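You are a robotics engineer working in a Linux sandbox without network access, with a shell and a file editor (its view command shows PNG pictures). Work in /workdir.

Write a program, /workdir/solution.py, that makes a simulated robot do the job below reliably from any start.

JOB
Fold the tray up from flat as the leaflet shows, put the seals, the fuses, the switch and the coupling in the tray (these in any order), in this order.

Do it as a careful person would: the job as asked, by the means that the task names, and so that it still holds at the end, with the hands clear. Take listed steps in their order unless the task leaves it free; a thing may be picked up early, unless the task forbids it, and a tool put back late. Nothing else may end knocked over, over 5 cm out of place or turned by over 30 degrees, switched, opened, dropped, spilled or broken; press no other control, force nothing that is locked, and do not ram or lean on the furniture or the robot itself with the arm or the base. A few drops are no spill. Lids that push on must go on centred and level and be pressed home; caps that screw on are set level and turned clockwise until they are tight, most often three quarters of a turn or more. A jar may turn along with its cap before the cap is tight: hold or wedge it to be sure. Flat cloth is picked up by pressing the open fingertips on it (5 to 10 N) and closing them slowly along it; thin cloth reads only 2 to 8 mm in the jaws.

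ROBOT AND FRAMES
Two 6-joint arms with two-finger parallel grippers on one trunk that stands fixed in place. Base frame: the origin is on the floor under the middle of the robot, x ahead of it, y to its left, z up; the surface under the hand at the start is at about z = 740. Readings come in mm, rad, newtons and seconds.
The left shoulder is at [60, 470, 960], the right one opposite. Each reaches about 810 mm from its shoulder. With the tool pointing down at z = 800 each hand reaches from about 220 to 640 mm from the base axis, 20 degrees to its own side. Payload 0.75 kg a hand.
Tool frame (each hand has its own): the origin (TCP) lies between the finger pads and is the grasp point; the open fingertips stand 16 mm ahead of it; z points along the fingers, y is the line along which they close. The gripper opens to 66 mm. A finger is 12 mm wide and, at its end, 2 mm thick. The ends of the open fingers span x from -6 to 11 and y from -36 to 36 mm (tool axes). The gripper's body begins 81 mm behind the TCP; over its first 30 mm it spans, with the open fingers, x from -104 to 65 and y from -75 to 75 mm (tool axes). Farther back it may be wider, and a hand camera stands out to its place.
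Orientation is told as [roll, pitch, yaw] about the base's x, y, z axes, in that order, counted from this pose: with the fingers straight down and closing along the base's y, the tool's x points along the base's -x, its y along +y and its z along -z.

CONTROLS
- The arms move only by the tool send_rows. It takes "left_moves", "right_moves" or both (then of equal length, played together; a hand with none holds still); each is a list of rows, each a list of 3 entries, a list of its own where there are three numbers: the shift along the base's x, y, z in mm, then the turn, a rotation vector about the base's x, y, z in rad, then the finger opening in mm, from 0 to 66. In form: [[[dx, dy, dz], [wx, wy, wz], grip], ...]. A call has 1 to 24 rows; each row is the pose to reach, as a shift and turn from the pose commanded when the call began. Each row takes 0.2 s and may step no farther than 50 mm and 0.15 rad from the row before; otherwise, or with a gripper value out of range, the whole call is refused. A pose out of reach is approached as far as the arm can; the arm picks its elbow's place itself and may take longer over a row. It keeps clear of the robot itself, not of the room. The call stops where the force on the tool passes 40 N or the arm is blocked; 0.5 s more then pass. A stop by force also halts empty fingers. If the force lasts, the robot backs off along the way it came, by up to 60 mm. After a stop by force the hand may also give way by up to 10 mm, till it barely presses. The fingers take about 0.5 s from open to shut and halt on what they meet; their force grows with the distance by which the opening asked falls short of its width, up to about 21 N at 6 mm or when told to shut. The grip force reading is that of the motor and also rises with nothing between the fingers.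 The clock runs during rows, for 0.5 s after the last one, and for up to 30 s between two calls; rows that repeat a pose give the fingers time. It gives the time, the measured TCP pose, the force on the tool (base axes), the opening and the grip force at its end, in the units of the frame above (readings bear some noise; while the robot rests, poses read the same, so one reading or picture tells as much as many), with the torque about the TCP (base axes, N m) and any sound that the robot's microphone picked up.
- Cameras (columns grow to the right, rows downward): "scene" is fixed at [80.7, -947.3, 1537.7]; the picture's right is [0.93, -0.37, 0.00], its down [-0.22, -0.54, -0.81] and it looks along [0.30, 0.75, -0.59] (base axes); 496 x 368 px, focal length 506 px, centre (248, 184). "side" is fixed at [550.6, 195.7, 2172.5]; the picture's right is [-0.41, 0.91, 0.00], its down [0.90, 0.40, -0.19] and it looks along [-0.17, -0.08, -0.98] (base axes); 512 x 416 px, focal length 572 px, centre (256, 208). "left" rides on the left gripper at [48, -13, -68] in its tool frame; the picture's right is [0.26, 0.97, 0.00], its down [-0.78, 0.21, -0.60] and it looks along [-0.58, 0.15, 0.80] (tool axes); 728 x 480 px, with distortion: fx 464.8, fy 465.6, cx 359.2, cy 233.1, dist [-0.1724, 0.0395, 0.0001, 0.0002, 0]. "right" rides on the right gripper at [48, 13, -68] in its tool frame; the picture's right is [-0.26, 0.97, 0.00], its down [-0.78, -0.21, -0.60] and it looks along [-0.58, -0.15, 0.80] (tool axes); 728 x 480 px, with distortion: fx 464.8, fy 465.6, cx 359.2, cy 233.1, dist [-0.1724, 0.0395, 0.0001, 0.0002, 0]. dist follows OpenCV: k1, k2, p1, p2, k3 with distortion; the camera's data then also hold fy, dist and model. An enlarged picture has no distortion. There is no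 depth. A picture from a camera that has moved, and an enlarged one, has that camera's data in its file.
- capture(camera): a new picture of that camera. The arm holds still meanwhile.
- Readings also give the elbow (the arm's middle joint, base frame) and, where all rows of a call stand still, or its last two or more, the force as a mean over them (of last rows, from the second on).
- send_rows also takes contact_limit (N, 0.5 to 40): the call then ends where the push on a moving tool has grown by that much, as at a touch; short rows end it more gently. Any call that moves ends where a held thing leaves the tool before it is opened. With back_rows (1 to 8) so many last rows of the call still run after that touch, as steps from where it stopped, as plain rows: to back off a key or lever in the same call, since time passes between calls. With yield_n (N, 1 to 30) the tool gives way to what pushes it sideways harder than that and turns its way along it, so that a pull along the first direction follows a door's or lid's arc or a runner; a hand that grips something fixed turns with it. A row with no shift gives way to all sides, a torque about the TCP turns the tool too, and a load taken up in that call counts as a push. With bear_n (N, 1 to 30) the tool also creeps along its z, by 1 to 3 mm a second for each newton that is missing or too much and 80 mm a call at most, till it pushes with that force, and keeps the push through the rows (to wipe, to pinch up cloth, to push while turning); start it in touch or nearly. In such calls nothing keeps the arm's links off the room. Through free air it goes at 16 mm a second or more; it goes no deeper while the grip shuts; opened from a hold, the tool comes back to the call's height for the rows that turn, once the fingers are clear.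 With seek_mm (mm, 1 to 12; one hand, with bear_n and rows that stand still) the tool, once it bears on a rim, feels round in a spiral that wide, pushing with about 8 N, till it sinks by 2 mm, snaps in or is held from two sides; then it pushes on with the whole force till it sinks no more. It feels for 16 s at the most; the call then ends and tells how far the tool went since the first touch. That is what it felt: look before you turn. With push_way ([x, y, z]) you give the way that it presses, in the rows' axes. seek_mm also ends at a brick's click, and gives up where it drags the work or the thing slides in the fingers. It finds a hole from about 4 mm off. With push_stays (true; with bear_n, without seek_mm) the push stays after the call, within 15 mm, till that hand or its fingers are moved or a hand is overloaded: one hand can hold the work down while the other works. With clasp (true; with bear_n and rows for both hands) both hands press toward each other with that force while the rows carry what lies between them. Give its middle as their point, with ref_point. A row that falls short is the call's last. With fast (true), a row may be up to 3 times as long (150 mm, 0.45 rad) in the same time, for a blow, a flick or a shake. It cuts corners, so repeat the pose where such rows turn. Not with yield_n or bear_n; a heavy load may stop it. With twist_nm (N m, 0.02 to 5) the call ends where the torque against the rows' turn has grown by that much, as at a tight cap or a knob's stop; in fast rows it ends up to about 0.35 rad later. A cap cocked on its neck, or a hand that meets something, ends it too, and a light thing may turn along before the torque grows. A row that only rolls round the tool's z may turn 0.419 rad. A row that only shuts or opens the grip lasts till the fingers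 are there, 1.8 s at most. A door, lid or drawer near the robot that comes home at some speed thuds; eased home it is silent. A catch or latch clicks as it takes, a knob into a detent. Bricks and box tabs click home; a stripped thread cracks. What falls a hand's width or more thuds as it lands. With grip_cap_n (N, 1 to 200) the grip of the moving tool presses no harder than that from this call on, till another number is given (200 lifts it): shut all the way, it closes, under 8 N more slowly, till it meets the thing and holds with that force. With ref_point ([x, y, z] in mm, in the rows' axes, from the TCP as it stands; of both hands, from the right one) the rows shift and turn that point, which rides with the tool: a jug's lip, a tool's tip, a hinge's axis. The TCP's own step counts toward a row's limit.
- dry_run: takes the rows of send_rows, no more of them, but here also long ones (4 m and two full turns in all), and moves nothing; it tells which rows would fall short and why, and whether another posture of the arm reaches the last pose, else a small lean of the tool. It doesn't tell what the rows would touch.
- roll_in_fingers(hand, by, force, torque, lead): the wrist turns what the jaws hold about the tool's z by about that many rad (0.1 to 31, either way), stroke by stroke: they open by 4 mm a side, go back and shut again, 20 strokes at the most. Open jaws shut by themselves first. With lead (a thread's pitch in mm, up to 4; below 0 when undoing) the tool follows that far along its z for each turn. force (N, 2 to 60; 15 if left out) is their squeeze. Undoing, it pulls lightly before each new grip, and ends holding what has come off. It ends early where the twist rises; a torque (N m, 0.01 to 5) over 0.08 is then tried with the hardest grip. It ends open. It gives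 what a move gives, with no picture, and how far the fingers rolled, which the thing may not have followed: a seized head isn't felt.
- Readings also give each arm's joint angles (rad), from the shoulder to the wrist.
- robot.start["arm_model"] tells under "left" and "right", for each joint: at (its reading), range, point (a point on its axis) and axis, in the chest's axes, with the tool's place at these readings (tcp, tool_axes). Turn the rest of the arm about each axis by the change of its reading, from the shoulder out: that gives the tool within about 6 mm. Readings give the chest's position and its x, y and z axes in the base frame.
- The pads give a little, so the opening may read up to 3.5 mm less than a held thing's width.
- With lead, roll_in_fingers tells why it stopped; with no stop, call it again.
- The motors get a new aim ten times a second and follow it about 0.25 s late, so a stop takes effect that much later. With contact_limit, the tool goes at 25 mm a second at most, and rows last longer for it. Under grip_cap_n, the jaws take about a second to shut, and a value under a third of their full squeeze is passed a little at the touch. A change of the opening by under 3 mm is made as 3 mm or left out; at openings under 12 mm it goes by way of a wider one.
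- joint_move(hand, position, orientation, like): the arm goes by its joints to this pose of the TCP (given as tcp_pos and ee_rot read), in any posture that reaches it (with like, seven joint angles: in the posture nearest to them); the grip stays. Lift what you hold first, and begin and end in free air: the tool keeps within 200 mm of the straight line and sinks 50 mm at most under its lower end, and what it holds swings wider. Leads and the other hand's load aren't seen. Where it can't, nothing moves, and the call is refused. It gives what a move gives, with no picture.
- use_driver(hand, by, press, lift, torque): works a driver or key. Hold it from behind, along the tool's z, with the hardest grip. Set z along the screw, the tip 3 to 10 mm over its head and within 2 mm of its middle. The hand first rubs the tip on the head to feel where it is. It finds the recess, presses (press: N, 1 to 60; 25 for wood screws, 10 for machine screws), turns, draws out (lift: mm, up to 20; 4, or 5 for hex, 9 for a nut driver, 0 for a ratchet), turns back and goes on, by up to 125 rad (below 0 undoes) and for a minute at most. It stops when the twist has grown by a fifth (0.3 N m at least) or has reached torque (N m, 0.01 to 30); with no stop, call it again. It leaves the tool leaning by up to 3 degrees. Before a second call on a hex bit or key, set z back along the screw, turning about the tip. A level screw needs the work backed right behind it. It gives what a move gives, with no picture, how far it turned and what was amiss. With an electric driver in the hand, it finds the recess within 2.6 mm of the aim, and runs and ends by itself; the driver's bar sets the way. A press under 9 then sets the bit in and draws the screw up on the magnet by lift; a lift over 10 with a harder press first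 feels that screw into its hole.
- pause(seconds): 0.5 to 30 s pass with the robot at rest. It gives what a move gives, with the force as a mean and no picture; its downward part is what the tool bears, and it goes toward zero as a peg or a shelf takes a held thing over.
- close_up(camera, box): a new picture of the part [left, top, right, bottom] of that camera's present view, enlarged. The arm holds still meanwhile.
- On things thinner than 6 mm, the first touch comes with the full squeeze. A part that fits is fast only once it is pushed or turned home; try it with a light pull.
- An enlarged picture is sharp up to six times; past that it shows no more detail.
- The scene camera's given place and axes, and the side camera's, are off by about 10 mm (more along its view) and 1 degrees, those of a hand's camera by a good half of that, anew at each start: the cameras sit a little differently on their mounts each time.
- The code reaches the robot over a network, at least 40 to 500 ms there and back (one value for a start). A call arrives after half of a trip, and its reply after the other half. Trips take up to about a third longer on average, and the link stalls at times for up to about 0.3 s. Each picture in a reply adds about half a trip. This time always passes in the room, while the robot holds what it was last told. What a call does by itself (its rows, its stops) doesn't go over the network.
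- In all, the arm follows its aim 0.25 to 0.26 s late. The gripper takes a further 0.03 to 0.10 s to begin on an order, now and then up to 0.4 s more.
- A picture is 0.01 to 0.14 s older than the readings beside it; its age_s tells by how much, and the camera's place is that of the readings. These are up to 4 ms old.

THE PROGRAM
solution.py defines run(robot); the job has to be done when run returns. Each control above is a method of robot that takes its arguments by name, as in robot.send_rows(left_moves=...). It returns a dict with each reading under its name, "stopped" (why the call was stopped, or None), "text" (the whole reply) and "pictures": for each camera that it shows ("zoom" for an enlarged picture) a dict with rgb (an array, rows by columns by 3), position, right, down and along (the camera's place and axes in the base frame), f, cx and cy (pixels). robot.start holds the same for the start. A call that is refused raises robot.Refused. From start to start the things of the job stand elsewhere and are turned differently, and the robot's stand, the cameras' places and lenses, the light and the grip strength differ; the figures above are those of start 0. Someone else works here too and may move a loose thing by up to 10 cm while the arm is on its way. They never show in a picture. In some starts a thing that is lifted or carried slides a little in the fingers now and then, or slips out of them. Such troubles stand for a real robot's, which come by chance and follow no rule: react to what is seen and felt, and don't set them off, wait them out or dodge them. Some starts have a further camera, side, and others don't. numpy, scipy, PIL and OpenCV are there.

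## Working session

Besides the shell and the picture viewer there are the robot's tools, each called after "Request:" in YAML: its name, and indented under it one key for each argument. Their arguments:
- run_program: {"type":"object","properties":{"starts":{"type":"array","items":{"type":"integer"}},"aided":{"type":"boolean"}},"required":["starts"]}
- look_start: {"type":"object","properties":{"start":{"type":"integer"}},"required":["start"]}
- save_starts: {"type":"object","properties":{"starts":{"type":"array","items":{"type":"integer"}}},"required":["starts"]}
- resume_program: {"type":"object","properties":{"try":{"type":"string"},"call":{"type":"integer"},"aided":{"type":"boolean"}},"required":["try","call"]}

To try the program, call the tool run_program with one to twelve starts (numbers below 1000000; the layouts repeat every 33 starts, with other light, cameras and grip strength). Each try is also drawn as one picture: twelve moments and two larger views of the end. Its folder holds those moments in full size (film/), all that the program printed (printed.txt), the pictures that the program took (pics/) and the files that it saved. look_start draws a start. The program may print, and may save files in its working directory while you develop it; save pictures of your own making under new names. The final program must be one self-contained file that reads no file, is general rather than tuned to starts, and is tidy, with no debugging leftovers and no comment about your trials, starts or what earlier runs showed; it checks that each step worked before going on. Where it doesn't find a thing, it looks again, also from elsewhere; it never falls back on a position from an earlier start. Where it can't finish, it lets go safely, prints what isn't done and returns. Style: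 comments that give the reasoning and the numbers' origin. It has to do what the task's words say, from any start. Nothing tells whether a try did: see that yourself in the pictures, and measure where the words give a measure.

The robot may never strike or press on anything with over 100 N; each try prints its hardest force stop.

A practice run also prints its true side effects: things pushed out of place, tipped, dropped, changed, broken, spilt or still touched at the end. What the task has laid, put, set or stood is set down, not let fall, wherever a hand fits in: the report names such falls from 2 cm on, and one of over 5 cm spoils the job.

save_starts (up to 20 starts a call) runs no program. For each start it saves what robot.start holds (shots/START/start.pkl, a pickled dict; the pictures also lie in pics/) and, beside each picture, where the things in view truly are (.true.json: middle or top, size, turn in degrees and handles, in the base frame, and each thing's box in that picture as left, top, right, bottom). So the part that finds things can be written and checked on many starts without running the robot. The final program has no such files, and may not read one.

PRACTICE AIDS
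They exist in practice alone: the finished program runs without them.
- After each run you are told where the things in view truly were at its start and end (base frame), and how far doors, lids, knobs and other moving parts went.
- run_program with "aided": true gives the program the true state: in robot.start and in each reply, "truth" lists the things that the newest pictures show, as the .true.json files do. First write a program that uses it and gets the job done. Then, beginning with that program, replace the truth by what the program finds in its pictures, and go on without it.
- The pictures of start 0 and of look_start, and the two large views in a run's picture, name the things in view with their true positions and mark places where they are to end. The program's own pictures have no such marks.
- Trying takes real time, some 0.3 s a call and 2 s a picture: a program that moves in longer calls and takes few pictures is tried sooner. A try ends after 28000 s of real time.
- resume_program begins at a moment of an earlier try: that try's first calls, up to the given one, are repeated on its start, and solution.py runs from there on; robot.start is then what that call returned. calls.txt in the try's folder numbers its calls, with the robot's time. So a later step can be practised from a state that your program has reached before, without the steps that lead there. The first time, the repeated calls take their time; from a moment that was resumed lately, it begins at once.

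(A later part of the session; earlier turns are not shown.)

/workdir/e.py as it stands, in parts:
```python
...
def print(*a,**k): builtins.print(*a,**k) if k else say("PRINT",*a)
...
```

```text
truly, parts that move: tray right wall top turns from 90 (shut) to 0 (open) degrees: 0 at the start, 0 to 90.2 on the way, 89.3 at the end; tray right outer wall turns from 90 (shut) to 0 (open) degrees: 0 at the start, 0 to 90.5 on the way, 89.5 at the end; tray right inner wall turns from 90 (shut) to 0 (open) degrees: 0 at the start, 0 to 108.9 on the way, 89.9 at the end; tray right front ear turns from 90 (shut) to 0 (open) degrees: 0 at the start, -68.7 to 162.2 on the way, 89.6 at the end; tray right back ear turns from 90 (shut) to 0 (open) degrees: 0 at the start, -67.8 to 161.1 on the way, 89.6 at the end; tray left front ear turns from 90 (shut) to 0 (open) degrees: 0 at the start, -68 to 163.7 on the way, 89.6 at the end; tray front wall turns from 90 (shut) to 0 (open) degrees: 0 at the start, -0.7 to 158.5 on the way, 89.3 at the end; tray back wall turns from 90 (shut) to 0 (open) degrees: 0 at the start, 0 to 157.8 on the way, 89.3 at the end
The tray is folded, and the four parts lie in it.
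```

```bash
cd /workdir && ls runs/084_start212/pics | tail -12; ls runs/084_start212/film; tail -40 runs/084_start212/calls.txt | cut -c1-170; echo; for d in runs/083_start* runs/084_start*; do echo "$d: $(tr '\n' '|' < $d/printed.txt | cut -c1-400)"; done
```

```text
612_right.json
612_right.png
630_left.json
630_left.png
631_right.json
631_right.png
634_right.json
634_right.png
651_left.json
651_left.png
652_right.json
652_right.png
00_0s.png
01_43s.png
02_86s.png
03_154s.png
04_219s.png
05_321s.png
06_446s.png
07_616s.png
08_804s.png
09_993s.png
10_1165s.png
11_1351s.png
556 1275.6 s send_rows
557 1276.5 s send_rows
558 1277.6 s send_rows
559 1278.6 s send_rows
560 1279.9 s send_rows
561 1281.0 s send_rows
562 1284.5 s send_rows
563 1290.0 s send_rows
564 1290.8 s send_rows
565 1292.1 s send_rows
566 1293.0 s send_rows
567 1295.5 s send_rows
568 1297.6 s send_rows
569 1298.9 s send_rows
570 1302.5 s send_rows
571 1305.6 s send_rows
572 1305.8 s capture
573 1306.2 s capture
574 1309.4 s send_rows
575 1313.2 s send_rows
576 1313.4 s capture
577 1315.8 s send_rows
578 1316.7 s send_rows
579 1317.6 s send_rows
580 1318.5 s send_rows
581 1319.8 s send_rows
582 1320.9 s send_rows
583 1324.6 s send_rows
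584 1330.1 s send_rows
585 1332.0 s send_rows
586 1333.3 s send_rows
587 1334.2 s send_rows
588 1336.7 s send_rows
589 1338.8 s send_rows
590 1340.1 s send_rows
591 1343.7 s send_rows
592 1346.8 s send_rows
593 1347.0 s capture
594 1347.3 s capture
595 1350.5 s send_rows

runs/083_start200: The tray is folded, and the four parts lie in it.|
runs/083_start201: The tray is folded, and the four parts lie in it.|
runs/083_start202: The tray is folded, and the four parts lie in it.|
runs/083_start203: The tray is folded, and the four parts lie in it.|
runs/083_start204: While trying to lift a long wall: stopped in row 10 (left hand): the force on the tool passed its limit at 40 N (the readings are from after the stop); the commanded pose is now the measured one|The tray is folded, and the four parts lie in it.|
runs/083_start205: The tray is folded, and the four parts lie in it.|
runs/083_start206: The tray is folded, and the four parts lie in it.|
runs/083_start207: The tray is folded, and the four parts lie in it.|
runs/083_start208: The tray is folded, and the four parts lie in it.|
runs/083_start209: The tray is folded, and the four parts lie in it.|
runs/083_start210: The tray is folded, and the four parts lie in it.|
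runs/083_start211: While trying to lift a long wall: stopped in row 4 (left hand): the held thing left the tool; the commanded pose is now the measured one|The tray is folded, and the four parts lie in it.|
runs/084_start212: While trying to lift a long wall: stopped in row 9 (right hand): the held thing left the tool; the commanded pose is now the measured one|While trying to lift a long wall: stopped in row 11 (right hand): the held thing left the tool; the commanded pose is now the measured one|The tray is folded, and the four parts lie in it.|
runs/084_start213: The tray is folded, and the four parts lie in it.|
runs/084_start214: While trying to lift a long wall: stopped in row 17 (right hand): the held thing left the tool; the commanded pose is now the measured one|The tray is folded, and the four parts lie in it.|
runs/084_start215: The tray is folded, and the four parts lie in it.|
runs/084_start216: The tray is folded, and the four parts lie in it.|
runs/084_start217: The tray is folded, and the four parts lie in it.|
runs/084_start218: The tray is folded, and the four parts lie in it.|
runs/084_start219: The tray is folded, and the four parts lie in it.|
runs/084_start220: While trying to lift a long wall: stopped in row 11 (left hand): the held thing left the tool; the commanded pose is now the measured one|The tray is folded, and the four parts lie in it.|
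runs/084_start221: The tray is folded, and the four parts lie in it.|
runs/084_start222: The tray is folded, and the four parts lie in it.|
runs/084_start223: The tray is folded, and the four parts lie in it.|
```

View /workdir/runs/084_start212/film.png

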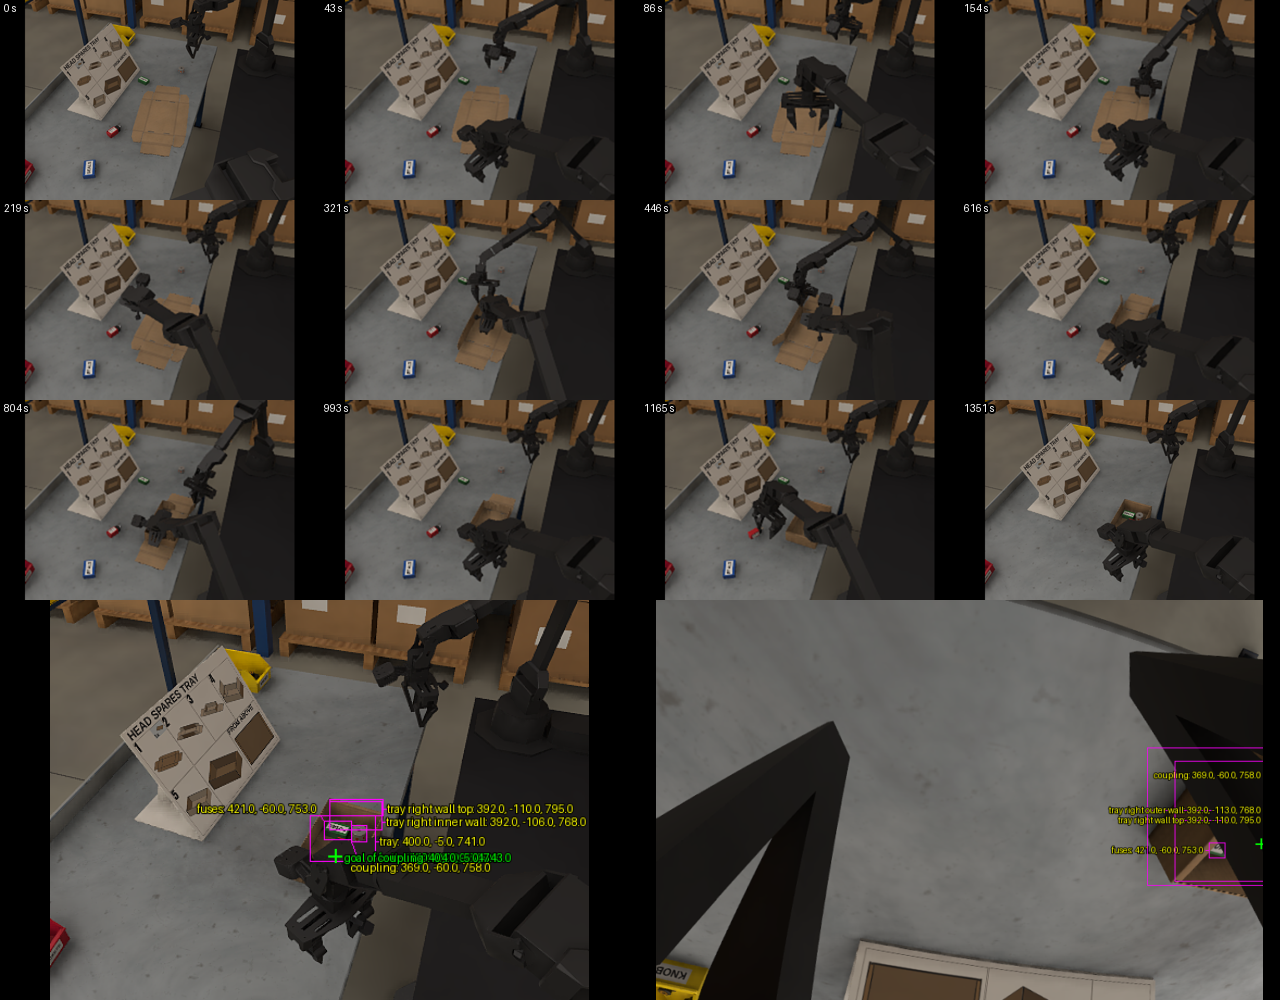

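```bash
cd /workdir && ls runs/084_start212/pics/*.png | tail -22 && python3 -c "
from PIL import Image
import glob
fs=sorted(glob.glob('runs/084_start212/pics/*.png'))[-16:]
W,H=364,240
im=Image.new('RGB',(W*4,H*4))
from PIL import ImageDraw
for i,f in enumerate(fs):
    t=Image.open(f).convert('RGB').resize((W,H)); ImageDraw.Draw(t).text((4,4),f.split('/')[-1],fill=(255,255,0)); im.paste(t,((i%4)*W,(i//4)*H))
im.save('/tmp/m212.png')
"
```

```text
runs/084_start212/pics/484_right.png
runs/084_start212/pics/511_left.png
runs/084_start212/pics/512_right.png
runs/084_start212/pics/532_left.png
runs/084_start212/pics/533_right.png
runs/084_start212/pics/545_left.png
runs/084_start212/pics/546_right.png
runs/084_start212/pics/549_left.png
runs/084_start212/pics/559_left.png
runs/084_start212/pics/561_left.png
runs/084_start212/pics/571_left.png
runs/084_start212/pics/584_left.png
runs/084_start212/pics/585_right.png
runs/084_start212/pics/589_left.png
runs/084_start212/pics/608_left.png
runs/084_start212/pics/609_right.png
runs/084_start212/pics/612_right.png
runs/084_start212/pics/630_left.png
runs/084_start212/pics/631_right.png
runs/084_start212/pics/634_right.png
runs/084_start212/pics/651_left.png
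runs/084_start212/pics/652_right.png
```

View /tmp/m212.png

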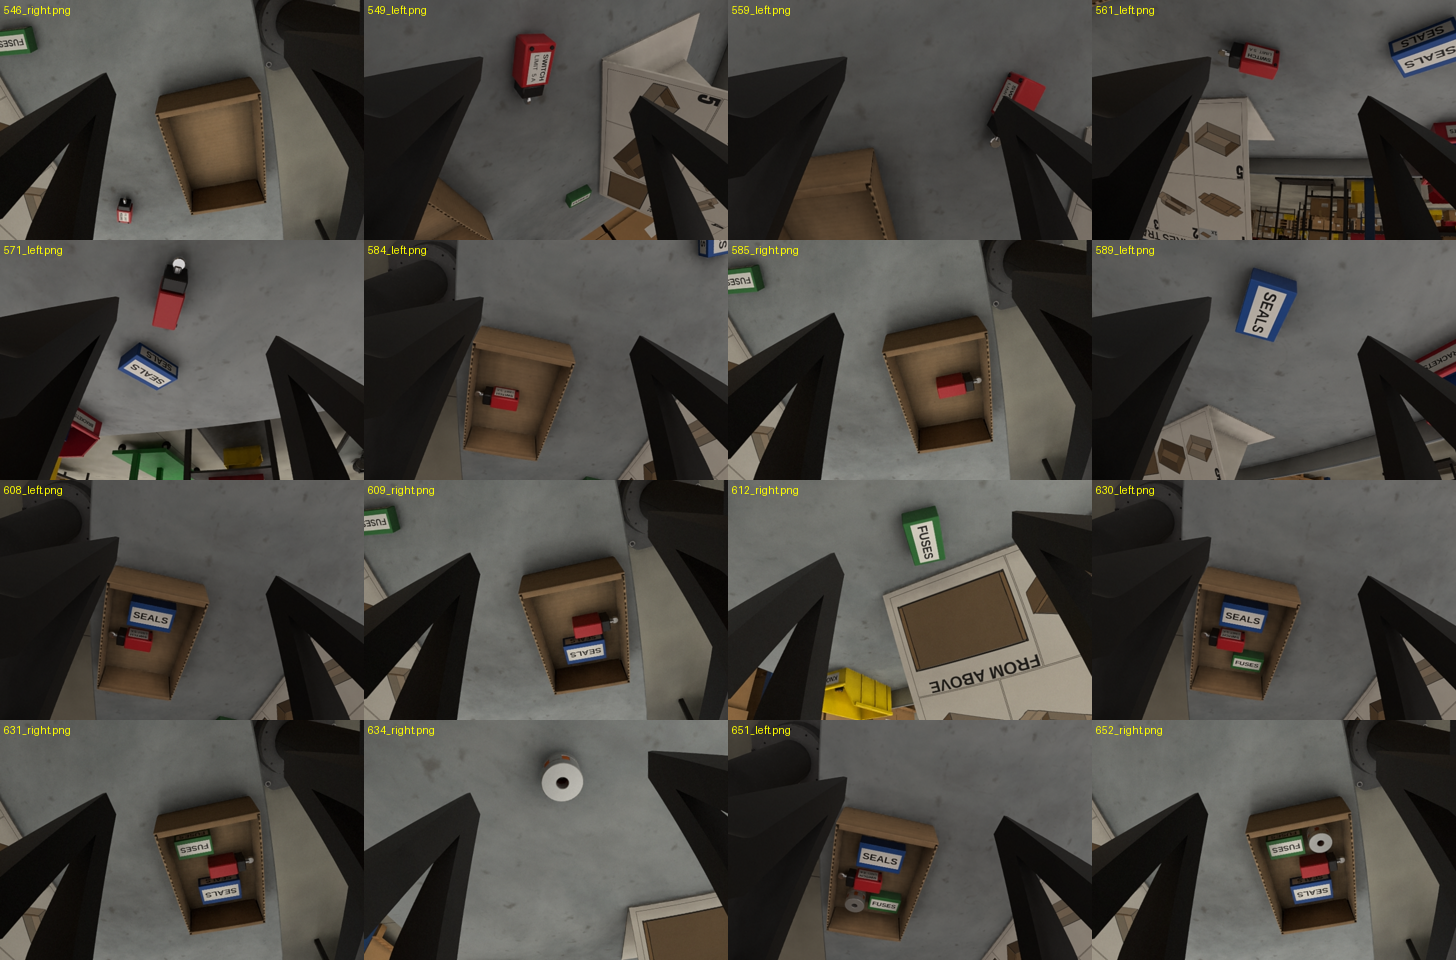

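```bash
cd /workdir && ls runs/084_start212; sed -n 485,540p runs/084_start212/calls.txt | cut -c1-200; ls src; grep -n "^def \|^class \|    def " src/8* src/9* 2>/dev/null
```

```text
calls.txt
film
film.png
pics
printed.txt
solution.py
485 1125.5 s send_rows
486 1127.2 s send_rows
487 1128.4 s send_rows
488 1133.0 s send_rows
489 1136.1 s send_rows
490 1136.3 s capture
491 1136.7 s capture
492 1139.9 s send_rows
493 1147.2 s send_rows
494 1147.4 s capture
495 1150.9 s send_rows
496 1152.2 s send_rows
497 1153.0 s send_rows
498 1154.8 s send_rows
499 1159.5 s send_rows
500 1160.9 s send_rows
501 1162.2 s send_rows
502 1164.9 s send_rows
503 1165.1 s capture
504 1170.2 s send_rows
505 1170.7 s capture
506 1174.7 s send_rows
507 1175.6 s send_rows
508 1176.7 s send_rows
509 1177.6 s send_rows
510 1179.3 s send_rows
511 1184.0 s send_rows
512 1185.6 s send_rows
513 1186.8 s send_rows
514 1190.8 s send_rows
515 1191.0 s capture
516 1193.3 s send_rows
517 1194.6 s send_rows
518 1195.7 s send_rows
519 1199.4 s send_rows
520 1204.9 s send_rows
521 1205.8 s send_rows
522 1207.1 s send_rows
523 1209.6 s send_rows
524 1211.6 s send_rows
525 1212.9 s send_rows
526 1217.3 s send_rows
527 1220.4 s send_rows
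528 1220.7 s capture
529 1221.0 s capture
530 1224.3 s send_rows
531 1229.0 s send_rows
532 1229.3 s capture
533 1231.7 s send_rows
534 1232.6 s send_rows
535 1233.5 s send_rows
536 1234.4 s send_rows
537 1235.9 s send_rows
538 1237.0 s send_rows
539 1240.5 s send_rows
540 1246.0 s send_rows
10_math.py
20_arm.py
25_room.py
30_rig.py
35_tray.py
40_vision.py
45_things.py
50_survey.py
55_track.py
60_fold.py
65_plan.py
70_parts.py
80_job.py
90_run.py
dev.py
src/80_job.py:3:class Job:
src/80_job.py:4:    def __init__(self, robot):
src/80_job.py:17:    def overview(self, again=False):
src/80_job.py:26:    def calibrate_on(self, blank):
src/80_job.py:50:    def survey(self):
src/80_job.py:78:    def watch(self):
src/80_job.py:88:    def observe(self, *expected):
src/80_job.py:114:    def note_room(self, but=None):
src/80_job.py:119:    def search(self, part):
src/80_job.py:127:    def move_part(self, part, spots, yaw, height):
src/80_job.py:147:    def clear_way(self):
src/80_job.py:172:    def attempt(self, what, work):
src/80_job.py:182:    def fold_further(self):
src/80_job.py:204:    def pack(self, part):
src/80_job.py:206:        def work():
src/80_job.py:217:    def do(self):
src/80_job.py:229:    def undone(self):
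src/90_run.py:3:def run(robot):
```

```bash
cd /workdir && n=$(grep -n "^def take_part\|^def pick\|^def pack" solution.py | head -1 | cut -d: -f1); grep -n "^def \|^class " solution.py | tail -50
```

```text
1203:def track(views, guesses):
1225:def kept(bend):
1230:class Stroke:
1236:def lowest_corner(R):
1241:class Hold(Stroke):
1273:class HoldWall(Hold):
1301:def wall_holds(arm, tray, side, card):
1306:def floor_holds(arm, tray, x, ys, card):
1311:class StartEar(Stroke):
1350:def ear_starts(arm, tray, side):
1354:def dragging(tray, goal, lift):
1363:def tipping(tray, panel, angle):
1373:class Grip(Stroke):
1417:def gripping(arm, tray, lean, flip):
1422:class EarGrip(Grip):
1459:def ear_grips(arm, tray, side, motion):
1464:def wall_grips(arm, tray, side, motion):
1473:def tipped_points(tray, panel, motion):
1482:def drag(grip, rig):
1488:def tip_up(grip, rig, hold):
1500:class PushWall(Stroke):
1570:def bent_in(tray, side, end):
1574:def wall_pushes(arm, tray, side, ys, bend):
1579:def ear_turns(arm, tray, side, bend):
1603:def turn_ear(grip, rig, hold):
1612:class RollEnd(Stroke):
1695:def end_rolls(arm, tray):
1699:class PressEnd(Stroke):
1721:def end_presses(arm, tray):
1732:class Step:
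1742:def best(steps):
1746:def stands(tray, side):
1752:def handles(arm, tray, motion, sides=SIGNS):
1760:def plan_slide(rig, tray, place):
1768:def plan_wall_tip(rig, tray, side):
1779:def plan_wall_push(rig, tray, side):
1795:def plan_ear_turn(rig, tray, arm, side):
1801:def plan_end(rig, tray, arm):
1820:def near(tray, place):
1824:def plan_first_wall(rig, tray, place):
1844:def plan_fold(rig, tray, place):
1871:def forecast(rig, tray, place):
1888:class Carry(Stroke):
1940:def places(part, tray, others):
1949:def carries(arm, part, spot, goal, height, card):
1960:class Pull(Stroke):
1990:def pulls(arm, part, spot, card):
1995:def plan_move(rig, tray, part, spots, yaw, height):
2019:class Job:
2250:def run(robot):
```

```bash
cd /workdir && sed -n 1886,2258p solution.py
```

```text
class Carry(Stroke):
    """The jaws take a part across its width, and set it down with its middle at `spot`, turned by `spin`."""

    SQUEEZE = 9.0  # N: ten times a part's weight, and light enough for a carton
    touches = False

    def __init__(self, arm, part, yaw, lean, play, spot, spin, height, card):
        self.arm, self.part, self.spot, self.spin = arm, part, spot, spin
        pads = part.grip_height() * UP
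        R = rot_z(yaw) @ rot_y(lean) @ FINGERS_DOWN
        self.pick = Pose(part.base + pads, R, part.width + play, (4, 0, -4))
        self.place = Pose(spot + pads, rot_z(spin) @ R, part.width + 6, self.pick.at)
        self.way = []
        for t in np.linspace(0, 1, 6):
            point = self.pick.point + t * (self.place.point - self.pick.point)
            self.way.append(Pose((*point[:2], TABLE + height + pads[2]), rot_z(t * spin) @ R, part.width, self.pick.at))
        self.keys = [aimed_at(part.base + part.height / 2 * UP, R, 125), self.pick] + self.way + [self.place]
        self.card = [card] * len(self.keys)
        self.cost = 25 * abs(lean) + abs(spin) + (20 - play) / 3

    def holds(self):
        return self.part.width - 5 < self.arm.gap < self.part.width + 3

    def work(self, rig):
        arm, part = self.arm, self.part
        rig.move({arm: [self.way[0].but(gap=self.pick.gap), self.pick.but(24 * UP)]})
        rig.settle(arm, 1.0)
        rig.move({arm: self.pick.but(8 * UP)}, 6)
        if arm.where(self.pick.at)[2] < arm.goal.point[2] + 3.5:   # else a finger has come down on something
            rig.move({arm: self.pick}, 4)
            rig.move({arm: [self.pick.but(gap=0)] * 7}, grip_cap_n=self.SQUEEZE)
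        if not self.holds():
            rig.move({arm: [arm.goal.but(gap=self.pick.gap)] * 3 + [self.way[0].but(gap=self.pick.gap)]}, 15)
            return
        try:
            rig.move({arm: [pose.but(gap=0) for pose in [self.pick.but(10 * UP)] + self.way]}, 16)
            rig.move({arm: self.place.but(34 * UP, 0)}, 12)
            rig.settle(arm, 1.0, axes=(0, 1))
            rig.move({arm: [self.place.but(6 * UP, 0), self.place.but(gap=0), self.place.but(gap=0, push=-3 * UP)]}, 5)
        except Failed:
            part.fallen = True
            if self.holds():   # not to be let fall
                rig.shift(arm, (self.pick.point[2] - 5 - arm.where(self.pick.at)[2]) * UP, 0, contact_limit=12)
            raise
        held = self.holds()
        part.fallen |= not held
        rig.move({arm: [self.place] * 3 + [self.place.but(30 * UP)]}, 8)
        rig.move({arm: self.way[-1].but(25 * UP, self.place.gap)})
        if held:
            part.base, part.yaw = self.spot, part.yaw + self.spin


def places(part, tray, others):
    """Spots in the tray for a part: its own first, then others, as far as no other part is in the way."""
    own, play = vec(*PLACES[part.name]), HALF_WIDTH - 10 - part.LENGTH / 2
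    spare = sorted(itertools.product((0, play, -play), range(-66, 67, 12)), key=lambda spot: norm(spot - own))
    spots = [tray.at(*spot, CARD) for spot in (own, *spare)]
    return [spot for spot in spots
            if all(other.distance(part.put(spot, tray.yaw).footprint()).min() > 4 for other in others)]


def carries(arm, part, spot, goal, height, card):
    """Ways to carry a part `height` over the bench to a spot, where it is to lie at the yaw `goal`, either way round."""
    options = []
    for yaw in part.grip_yaws():
        least = wrap(goal - yaw, np.pi)
        options += [Carry(arm, part, yaw, lean, play, spot, spin, height, card)
                    for spin in (least, least - np.sign(least) * np.pi)
                    for lean in (0, 0.25, -0.25, 0.5, -0.5) for play in (20, 8)]
    return options


class Pull(Stroke):
    """Where no grip reaches a part, the shut fingertips, which can lean any way, press on its top and draw it along."""

    PRESS = 7.0  # N: enough to be sure of the touch in spite of the joints' friction
    touches = False

    def __init__(self, arm, part, spot, lean, roll, card):
        self.arm, self.part, self.spot = arm, part, spot
        out = part.base - arm.shoulder
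        # Far out the hand has to lean a lot; it rights itself as the part comes nearer, or the wrist would stretch.
        gained = max(norm(out) - norm(spot - arm.shoulder), 0)
        leans = min(lean, 0.5), lean, max(lean - gained / 220, min(lean, 0.4))
        seeing, first, last = (looking(np.arctan2(out[1], out[0]), a, roll) for a in leans)
        self.start, self.end = (Pose(base + part.height * UP, R, 0, (lowest_corner(first), 0, 0))
                                for base, R in ((part.base, first), (spot, last)))
        self.keys = [aimed_at(self.start.point, seeing, 125), self.start.but(30 * UP),
                     *(pose.but(push=-self.PRESS * UP) for pose in (self.start, self.end)), self.end.but(70 * UP)]
        self.card, self.cost = [card] * len(self.keys), 15 * abs(lean) + abs(roll)

    def work(self, rig):
        arm = self.arm
        rig.move({arm: [self.keys[1], self.start.but(10 * UP)]})
        rig.settle(arm, 1.5)
        rig.move({arm: [self.start, self.keys[2]]}, 3)
        rig.move({arm: self.keys[3]}, 6)
        rig.move({arm: [self.end, self.end.but(8 * UP)]}, 3)
        rig.move({arm: self.keys[4]})
        self.part.base = self.spot


def pulls(arm, part, spot, card):
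    return [Pull(arm, part, spot, lean, roll, card) for lean in (-0.4, -0.2, 0, 0.25, 0.5, 0.7, 0.8, 0.9, 1.0, 1.1)
            for roll in (0, np.pi / 2, -np.pi / 2, np.pi)]


def plan_move(rig, tray, part, spots, yaw, height):
    """A stroke that carries a part to the first of these spots that a hand can serve, or else pulls it to where one can."""
    def choose(options, *arguments):
        choices = [rig.choose(options(arm, *arguments, rig.room.card)) for arm in rig.arms]
        _, strokes = max(choices, key=lambda choice: choice[0])
        return strokes and strokes[0]
    for spot in spots[:12]:
        if carry := choose(carries, part, spot, yaw, height):
            return carry
    things = np.vstack([tray.on(name, RIMS[name]) for name in SHAPES] + [other.footprint() for other in rig.room.parts])
    for length, angle in itertools.product((45, 80, 120, 160, 210) if spots else (), np.arange(12) * np.pi / 6):
        way = [part.put(part.base + t * length * rot_z(angle)[:, 0], part.yaw) for t in (0.25, 0.5, 0.75, 1)]
        spot = way[-1].base
        # Not toward the bench's edges; and as it may lag, a grip has to reach it after three quarters of the way.
        if (spot[0] >= min(part.base[0], 400) and abs(spot[1]) <= max(abs(part.base[1]), 420)
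                and min(step.distance(things).min() for step in way) > 8
                and all(choose(carries, step, spots[0], yaw, height) for step in way[2:])
                and (pull := choose(pulls, part, spot))):
            return pull
    raise OutOfReach(f"neither hand gets at the {part.name}")


# ---------------------------------------------------------------- the job

class Job:
    def __init__(self, robot):
        self.rig = Rig(robot)
        self.tray = None    # as last seen
        self.place = None   # where it is to be folded
        self.bench = None   # spots where a part can be set aside
        self.parts = [Switch("switch"), Seals("seals"), Fuses("fuses"), Coupling("coupling")]
        self.packed = []
        self.clicked = dict.fromkeys(SIGNS, False)   # for each end: whether its tabs were heard to click,
        self.pressed = dict.fromkeys(SIGNS, 0)       # and how often it was pressed
        self.folded = False

    # ---- finding things

    def overview(self, again=False):
        rig, views = self.rig, []
        for poses in zip(*(survey_poses(arm, again) for arm in rig.arms)):
            rig.glide(dict(zip(rig.arms, poses)))
            views += [rig.look(arm) for arm in rig.arms]
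        rig.glide({arm: survey_poses(arm)[0] for arm in rig.arms})
        rig.glide({arm: rest_pose(arm) for arm in rig.arms})
        return views

    def calibrate_on(self, blank):
        """Returns whether the pictures agree. The left hand has a second turn, which shows if the blank has moved."""
        rig, sightings = self.rig, []
        poses = {arm: iter(calibration_poses(arm, blank)) for arm in rig.arms}
        for arm, wanted in ((rig.left, 3), (rig.right, 8), (rig.left, 10)):
            had = len(sightings)
            while len(sightings) < wanted and (pose := next(poses[arm], None)):
                if rig.clearance(arm, pose) > 25:
                    rig.glide({arm: pose})
                    sighting = Sighting(rig.look(arm), blank)
                    # A fit that is farther off than the readings and the first look can be has found the wrong edges.
                    if sighting.miss < 0.45 and norm(blank.at(sighting.place) - sighting.view.place) < 85:
                        sightings.append(sighting)
            rig.glide({arm: rest_pose(arm)})
            if 2 * (len(sightings) - had) < wanted - had:
                return False
        self.tray, misses = calibrate(rig.arms, sightings, blank)
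        if misses.max() > 5:
            del sightings[misses.argmax()]
            self.tray, misses = calibrate(rig.arms, sightings, blank)
        for arm in rig.arms:
            rig.resync(arm, arm.aim, 66)
        return misses.max() < 5

    def survey(self):
        """Find the blank, calibrate both arms on it, and then place the leaflet and the parts."""
        rig = self.rig
        for arm in rig.arms:
            rig.jump(arm, survey_poses(arm)[0])
        for attempt in range(4):
            views = self.overview(attempt % 2)
            blank = slide_to_fit(views, Frame(400, 0, 0), 220, range(-88, 89, 4))
            rig.room.leaflet = find_leaflet(views)
            if card_share(views, blank) > 0.65 and self.calibrate_on(blank):
                break
            for arm in rig.arms:
                arm.errors = np.zeros(18)
                rig.resync(arm, arm.aim, 66)
        else:
            raise Failed("the cameras don't find the blank")
        views = [View(view.data, view.arm, view.q) for view in views]
        rig.room.leaflet, (rig.room.front, self.bench) = find_leaflet(views), find_bench(views)
        if not all([part.find(views, self.tray, 4) for part in self.parts]):
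            views = self.overview(again=True)
            for part in self.parts:
                if part.base is None:
                    part.find(views, self.tray, 6)
        # Both arms have most room 370 to 400 mm ahead, but the near wall has to lie on the bench to be pinned.
        x = max(np.clip(self.tray.origin[0], 370, 400), rig.room.front + WALL_EDGE + 5)
        self.place = max((Frame(x + dx, 0, 0) for dx in (0, 12, -12, 24)),
                         key=lambda place: sum(step.score for step in forecast(rig, self.tray, place)))

    def watch(self):
        """A picture of the tray from each of its ends."""
        rig = self.rig
        rig.rest()
        rig.glide({arm: max(watching_poses(arm, self.tray), key=lambda pose: min(rig.clearance(arm, pose), 25))
                   for arm in rig.arms})
        views = [rig.look(arm) for arm in rig.arms]
        rig.glide({arm: rest_pose(arm) for arm in rig.arms})
        return views

    def observe(self, *expected):
        """See where the tray is, how it is folded, and whether a part near it has moved."""
        guesses = [*expected, self.tray]
        self.tray = guesses[0]
        for attempt in range(4):
            views, aimed = self.watch(), self.tray
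            self.tray, share = track(views, guesses)
            if share < (0.45 if self.folded else 0.8):   # parts in the tray hide up to 4/10 of its card
                self.tray = slide_to_fit(self.overview(attempt % 2), guesses[0], 260, range(-60, 61, 4))
            elif norm(self.tray.origin - aimed.origin) < 60:
                break
            guesses = [Frame(*self.tray.numbers, guess.folds) for guess in guesses]
        else:
            raise Failed("the tray isn't in sight")
        # Whether the tabs are home hardly shows, but it is heard.
        for end in SIGNS:
            if self.tray.shut(end):
                home = self.pressed[end] >= (1 if self.clicked[end] else 3)
                self.tray = self.tray.folded(end_folds(end, HOME if home else CAUGHT))
            else:
                self.clicked[end], self.pressed[end] = False, 0
        for part in self.parts:
            part.find(views, self.tray, 1.5)
        self.note_room()
        return views

    def note_room(self, but=None):
        room = self.rig.room
        room.parts = [part for part in self.parts if part.base is not None and part is not but]
        room.card = np.vstack([self.tray.card_points(), np.zeros(3)])

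    def search(self, part):
        self.rig.rest()
        if not any(part.find(self.overview(again), self.tray, 6) for again in (False, True)):
            raise Failed(f"no picture shows the {part.name}")
        return True

    # ---- moving parts

    def move_part(self, part, spots, yaw, height):
        """Bring a part to one of these spots, after a look at it from just above."""
        rig, seen = self.rig, False
        for _ in range(10):
            self.note_room(but=part)
            stroke, was = plan_move(rig, self.tray, part, spots, yaw, height), part.base
            arm = stroke.arm
            rig.rest([rig.other(arm)])
            if norm(arm.goal.tip - stroke.keys[0].tip) > 15 or not np.allclose(arm.goal.R, stroke.keys[0].R, atol=0.15):
                rig.travel(arm, stroke.keys[0])
            if seen:
                stroke.work(rig)
                if isinstance(stroke, Carry):
                    return
                seen = False
            else:
                if not part.find([rig.look(arm)], self.tray, 6):
                    self.search(part)
                seen = norm(part.base - was) < 15

    def clear_way(self):
        """Set aside one part that lies where the tray or a hand is going to pass. Returns whether there was one."""
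        rig, tray = self.rig, self.tray
        rig.room.parts = []
        steps = [step for step in forecast(rig, tray, self.place) if step.strokes]
        if not steps:
            return False
        blank = np.vstack([rim * scale for rim in RIMS.values() for scale in (1, 0.5)])
        card = np.vstack([tray.moved(*t * (steps[-1].after.numbers - tray.numbers)).at(blank) for t in np.linspace(0, 1, 6)])
        hands = [stroke.balls for step in steps for stroke in step.strokes]
        middles = np.vstack([card] + [balls[0] for balls in hands])
        radii = np.concatenate([np.full(len(card), 12.0)] + [balls[1] for balls in hands])
        known = [part for part in self.parts if part.base is not None]
        for part in sorted(known, key=lambda part: -abs(part.base[1])):
            if (part.distance(middles) - radii).min() < 6:
                spots = [spot for spot in self.bench if spot[1] * part.base[1] > 0
                         and (norm(middles - spot - 15 * UP, axis=1) - radii).min() > part.LENGTH / 2 + 45
                         and all(other.distance(spot) > part.LENGTH / 2 + 40 for other in known if other is not part)]
                with contextlib.suppress(OutOfReach):   # then the steps have to keep clear of it
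                    self.move_part(part, sorted(spots, key=lambda spot: norm(spot - part.base))[:24:3], 0, 45)
                    rig.rest()
                    return True
        rig.rest()
        return False

    def attempt(self, what, work):
        """Do some work; if it is cut short, get the hands clear. Returns what the work returns, else None."""
        try:
            return work()
        except Failed as trouble:
            print(f"While trying to {what}: {trouble}")
            self.rig.withdraw()

    # ---- the two halves of the job

    def fold_further(self):
        """Make room for the next step, do it, and see what came of it."""
        rig, before = self.rig, self.tray
        for _ in range(8):
            if not self.attempt("make room", self.clear_way):
                break
        self.note_room()
        step = plan_fold(rig, before, self.place)
        if step is None:
            self.folded = True
            return
        if not step.strokes or rig.doubt > 5:
            raise Failed(f"found no way to {step.name}")
        clicks = rig.clicks
        self.attempt(step.name, lambda: step.do(rig))
        rig.room.card = np.vstack([rig.room.card, step.after.card_points()])
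        end = step.strokes[0].arm.side
        self.clicked[end] |= rig.clicks > clicks
        self.pressed[end] += step.work is PressEnd.work
        self.observe(step.after)
        rig.doubt = 0 if self.tray.distance(step.after) < self.tray.distance(before) else rig.doubt + 1

    def pack(self, part):
        """Put a part in the tray, and see that it and the others lie in there."""
        def work():
            if part.base is None:
                self.search(part)
            self.move_part(part, places(part, self.tray, self.packed), self.tray.yaw, 72)
        self.attempt(f"pack the {part.name}", work)
        # The walls hide some of a part, so that its outline fits less well than on the bench.
        if part.find(self.observe(), self.tray, 6) or self.attempt(f"find the {part.name}", lambda: self.search(part)):
            self.packed.append(part)
        self.packed = [other for other in self.packed if inside(self.tray, other.base)]
        self.rig.doubt = 0 if part in self.packed else self.rig.doubt + 1

    def do(self):
        self.survey()
        for _ in range(45):   # sixteen steps if all goes well
            if not self.folded:
                self.fold_further()
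        if not self.folded:
            raise Failed("the folds don't hold")
        for _ in range(6):
            for part in self.parts:
                if part not in self.packed:
                    self.pack(part)

    def undone(self):
        loose = [part for part in self.parts if part not in self.packed]
        return ["fold the tray"] * (not self.folded) + [f"put the {part.name} in the tray" for part in loose]


def run(robot):
    job = Job(robot)
    try:
        job.do()
    except Failed as trouble:
        print("Can't go on:", trouble)
        with contextlib.suppress(Failed):
            job.rig.withdraw()
    print("Not done: " + "; ".join(job.undone()) if job.undone() else "The tray is folded, and the four parts lie in it.")
```

```bash
cd /workdir && python3 -c "
from PIL import Image, ImageDraw
import glob
runs=sorted(glob.glob('runs/083_start*')+glob.glob('runs/084_start*'))
W,H=260,300
im=Image.new('RGB',(W*6,H*4))
for i,r in enumerate(runs):
    f=sorted(glob.glob(r+'/pics/*_right.png'))[-1]
    t=Image.open(f).convert('RGB').crop((250,80,600,480)).resize((W,H)); ImageDraw.Draw(t).text((4,4),r[-3:],fill=(255,255,0)); im.paste(t,((i%6)*W,(i//6)*H))
im.save('/tmp/ends.png')
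fs=['runs/084_start212/pics/%s_left.png'%n for n in (549,559,561,571)]
im=Image.new('RGB',(728*2,480*2))
for i,f in enumerate(fs):
    t=Image.open(f).convert('RGB'); ImageDraw.Draw(t).text((4,4),f[-12:],fill=(255,255,0)); im.paste(t,((i%2)*728,(i//2)*480))
im.save('/tmp/sw.png')
# the packing phase as a string: number of moves between captures, from the end backwards
for r in runs:
    L=[l.split()[-1] for l in open(r+'/calls.txt') if l.strip() and l.split()[0].isdigit()]
    s='';n=0
    for c in L[-125:]:
        if c=='capture': s+=(' %d '%n if n else '')+'C';n=0
        else: n+=1
    print(r[-3:],s)
"
```

```text
200  9 CC 2 C 13 CC 2 C 18 CC 2 C 18 CC 2 C 9 C 2 CC 1 CC 1 CC 1 CC 21 CC
201  16 CC 8 CC 2 C 9 C 18 CC 2 C 16 CC 2 C 15 CC 2 C 17 CC
202  1 CC 8 CC 2 C 15 CC 2 C 8 CC 2 CC 1 CC 1 CC 1 CC 3 C 18 CC 2 C 15 CC 2 C 16 CC
203  5 CC 18 CC 10 CC 2 C 17 CC 2 C 17 CC 2 C 15 CC 2 C 16 CC
204  3 CC 18 CC 11 CC 2 C 17 CC 2 C 18 CC 2 C 17 CC 2 C 14 CC
205  2 CC 19 CC 11 CC 2 C 15 CC 2 C 17 CC 2 C 16 CC 2 C 18 CC
206  18 CC 10 CC 2 C 21 CC 2 C 17 CC 2 C 18 CC 2 C 16 CC
207  7 CC 18 CC 9 CC 2 C 16 CC 2 C 16 CC 2 C 16 CC 2 C 16 CC
208  9 CC 18 CC 10 CC 2 C 16 CC 2 C 16 CC 2 C 16 CC 2 C 13 CC
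209  2 CC 18 CC 9 CC 2 C 17 CC 2 C 18 CC 2 C 17 CC 2 C 17 CC
210  5 CC 18 CC 10 CC 2 C 16 CC 2 C 17 CC 2 C 17 CC 2 C 15 CC
211 CC 17 CC 11 CC 2 C 18 CC 2 C 18 CC 2 C 16 CC 2 C 18 CC
212  6 CC 11 CC 2 C 8 C 1 C 9 C 12 CC 2 C 18 CC 2 C 16 CC 2 C 16 CC
213 CC 2 CC 1 CC 1 CC 1 CC 3 C 12 CC 2 C 18 CC 2 C 15 CC 2 C 9 C 2 CC 1 CC 1 CC 1 CC 20 CC
214  8 CC 18 CC 10 CC 2 C 18 CC 2 C 16 CC 2 C 14 CC 2 C 14 CC
215  2 CC 18 CC 9 CC 2 C 18 CC 2 C 17 CC 2 C 17 CC 2 C 17 CC
216  4 CC 18 CC 11 CC 2 C 18 CC 2 C 16 CC 2 C 16 CC 2 C 15 CC
217  7 CC 18 CC 11 CC 2 C 12 CC 2 C 18 CC 2 C 17 CC 2 C 15 CC
218  13 CC 18 CC 9 CC 2 C 14 CC 2 C 15 CC 2 C 14 CC 2 C 15 CC
219  18 CC 11 CC 2 C 18 CC 2 C 18 CC 3 C 18 CC 2 C 16 CC
220 C 18 CC 11 CC 2 C 18 CC 2 C 19 CC 2 C 15 CC 2 C 18 CC
221  7 CC 18 CC 9 CC 2 C 18 CC 2 C 17 CC 2 C 14 CC 2 C 15 CC
222  13 CC 11 CC 2 C 16 CC 2 C 16 CC 2 C 9 C 16 CC 2 C 18 CC
223  3 CC 18 CC 10 CC 2 C 16 CC 2 C 18 CC 2 C 15 CC 2 C 18 CC
```

View /tmp/ends.png

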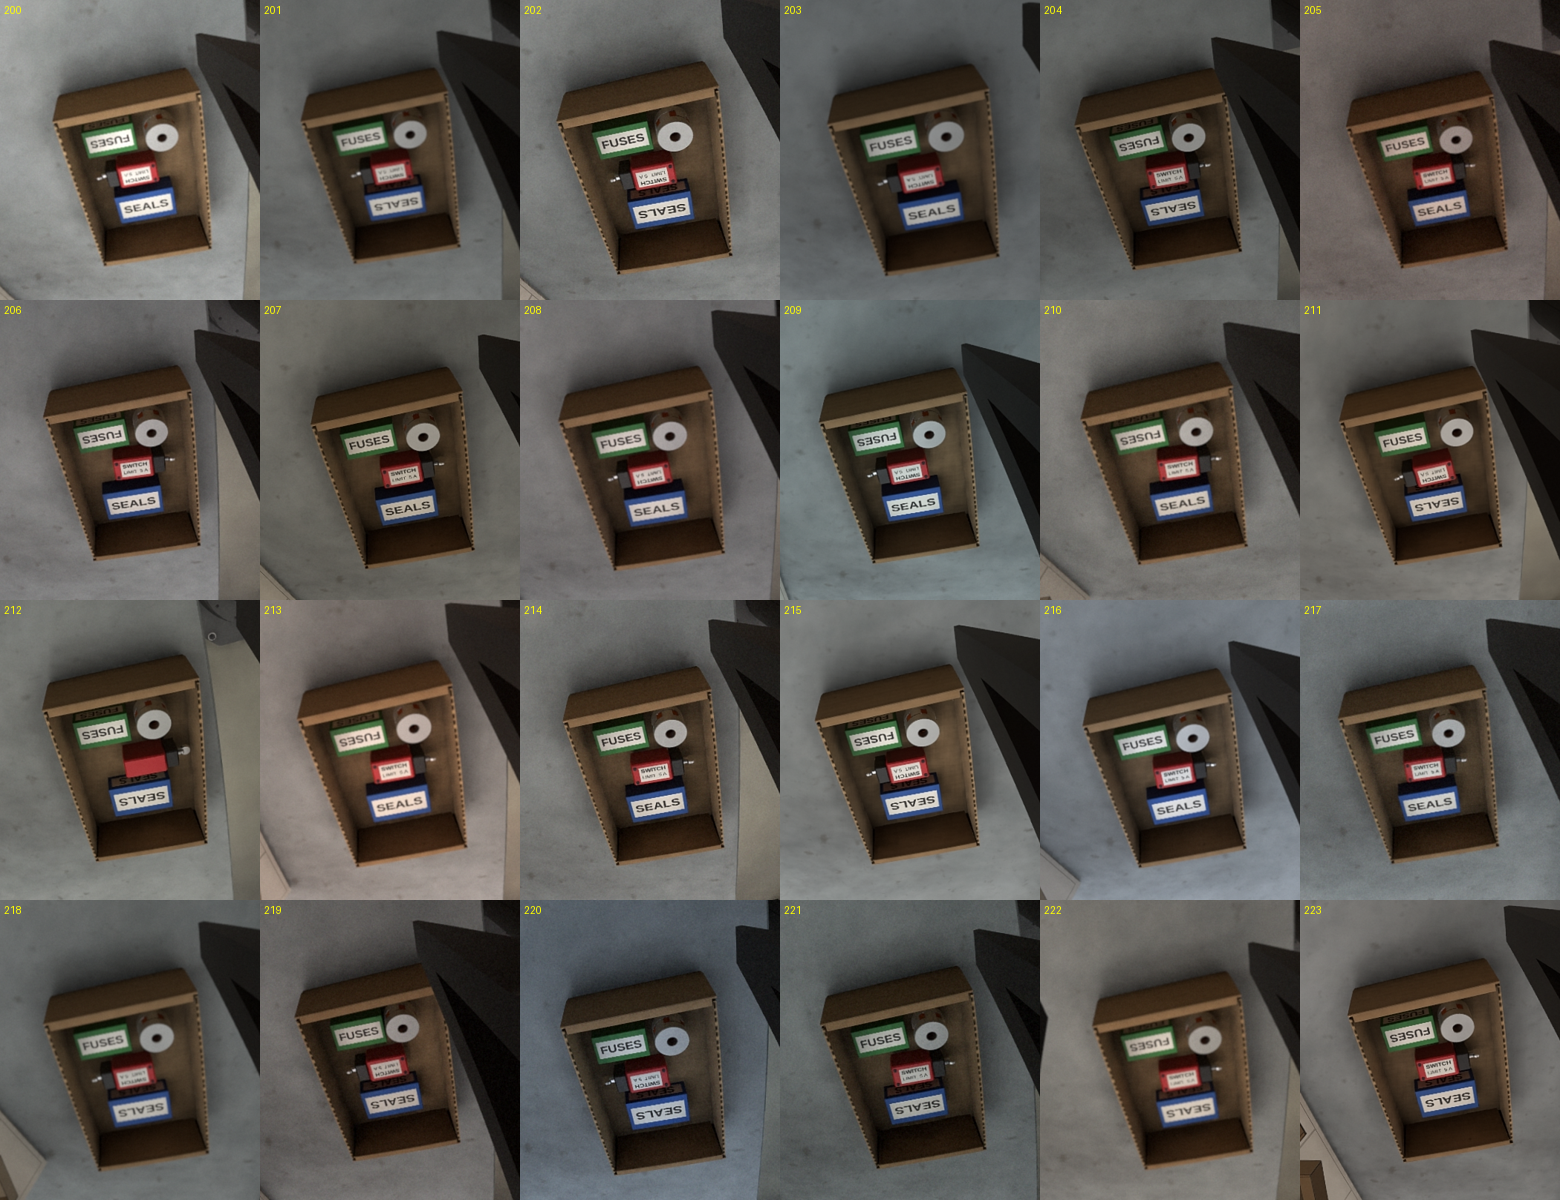

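View /tmp/sw.png

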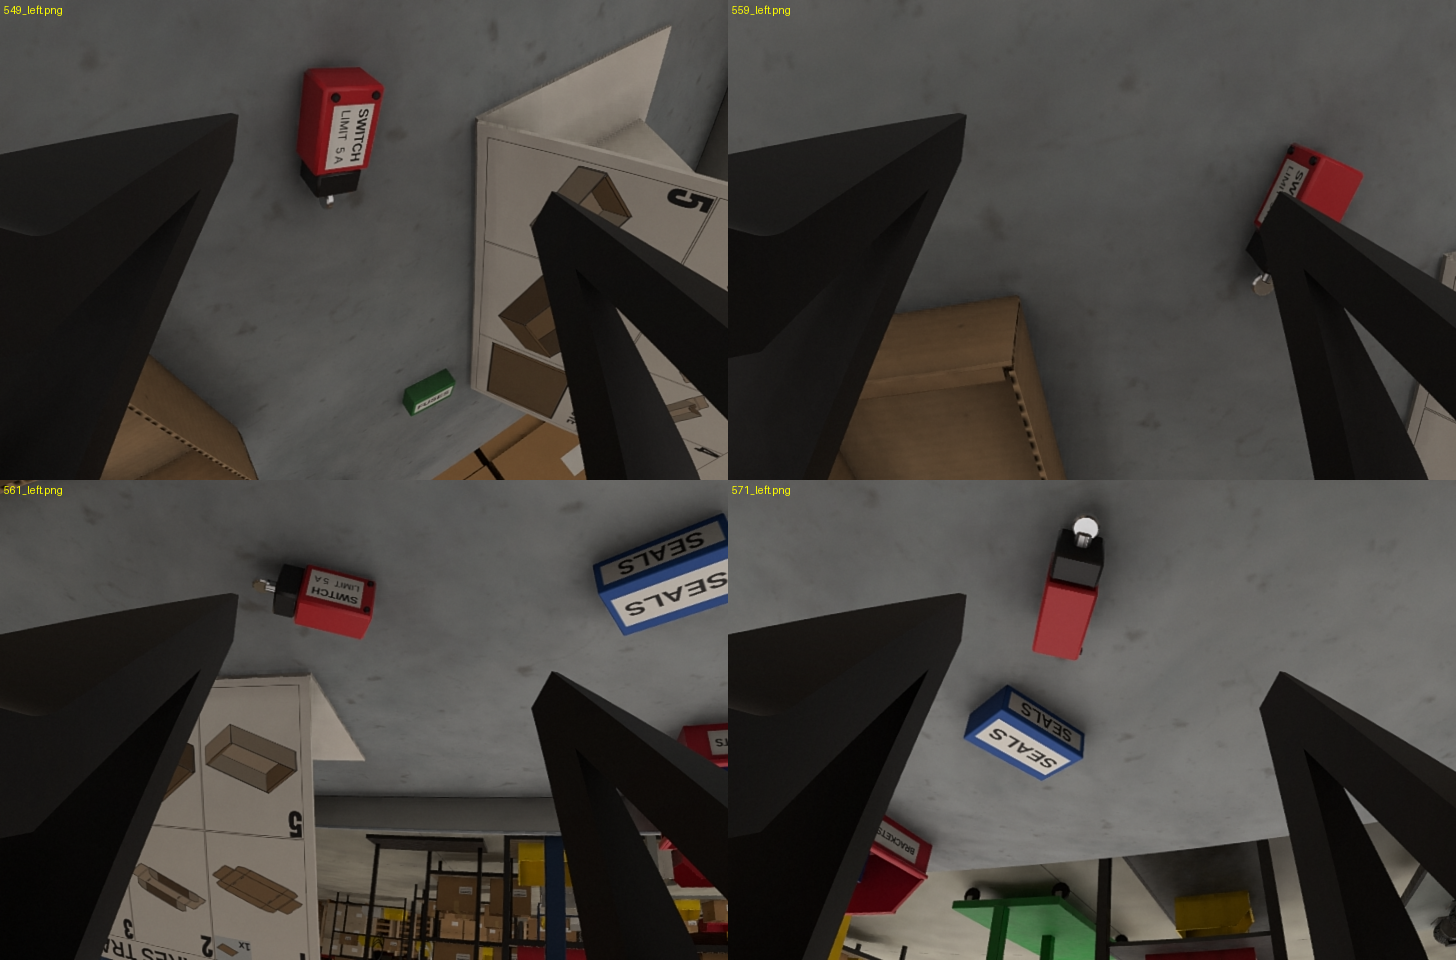

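```bash
cd /workdir && python3 -c "
from PIL import Image, ImageDraw
import glob
for s,run,a,b in (('200','083',-16,None),('202','083',-24,-8),('213','084',-30,None)):
    fs=sorted(glob.glob('runs/%s_start%s/pics/*.png'%(run,s)))[a:b]
    W,H=(364,240) if len(fs)<=16 else (300,198)
    c=4 if len(fs)<=16 else 5
    im=Image.new('RGB',(W*c,H*((len(fs)+c-1)//c)))
    for i,f in enumerate(fs):
        t=Image.open(f).convert('RGB').resize((W,H)); ImageDraw.Draw(t).text((4,4),f.split('/')[-1],fill=(255,255,0)); im.paste(t,((i%c)*W,(i//c)*H))
    im.save('/tmp/m%s.png'%s)
"
```

```text
(no output)
```

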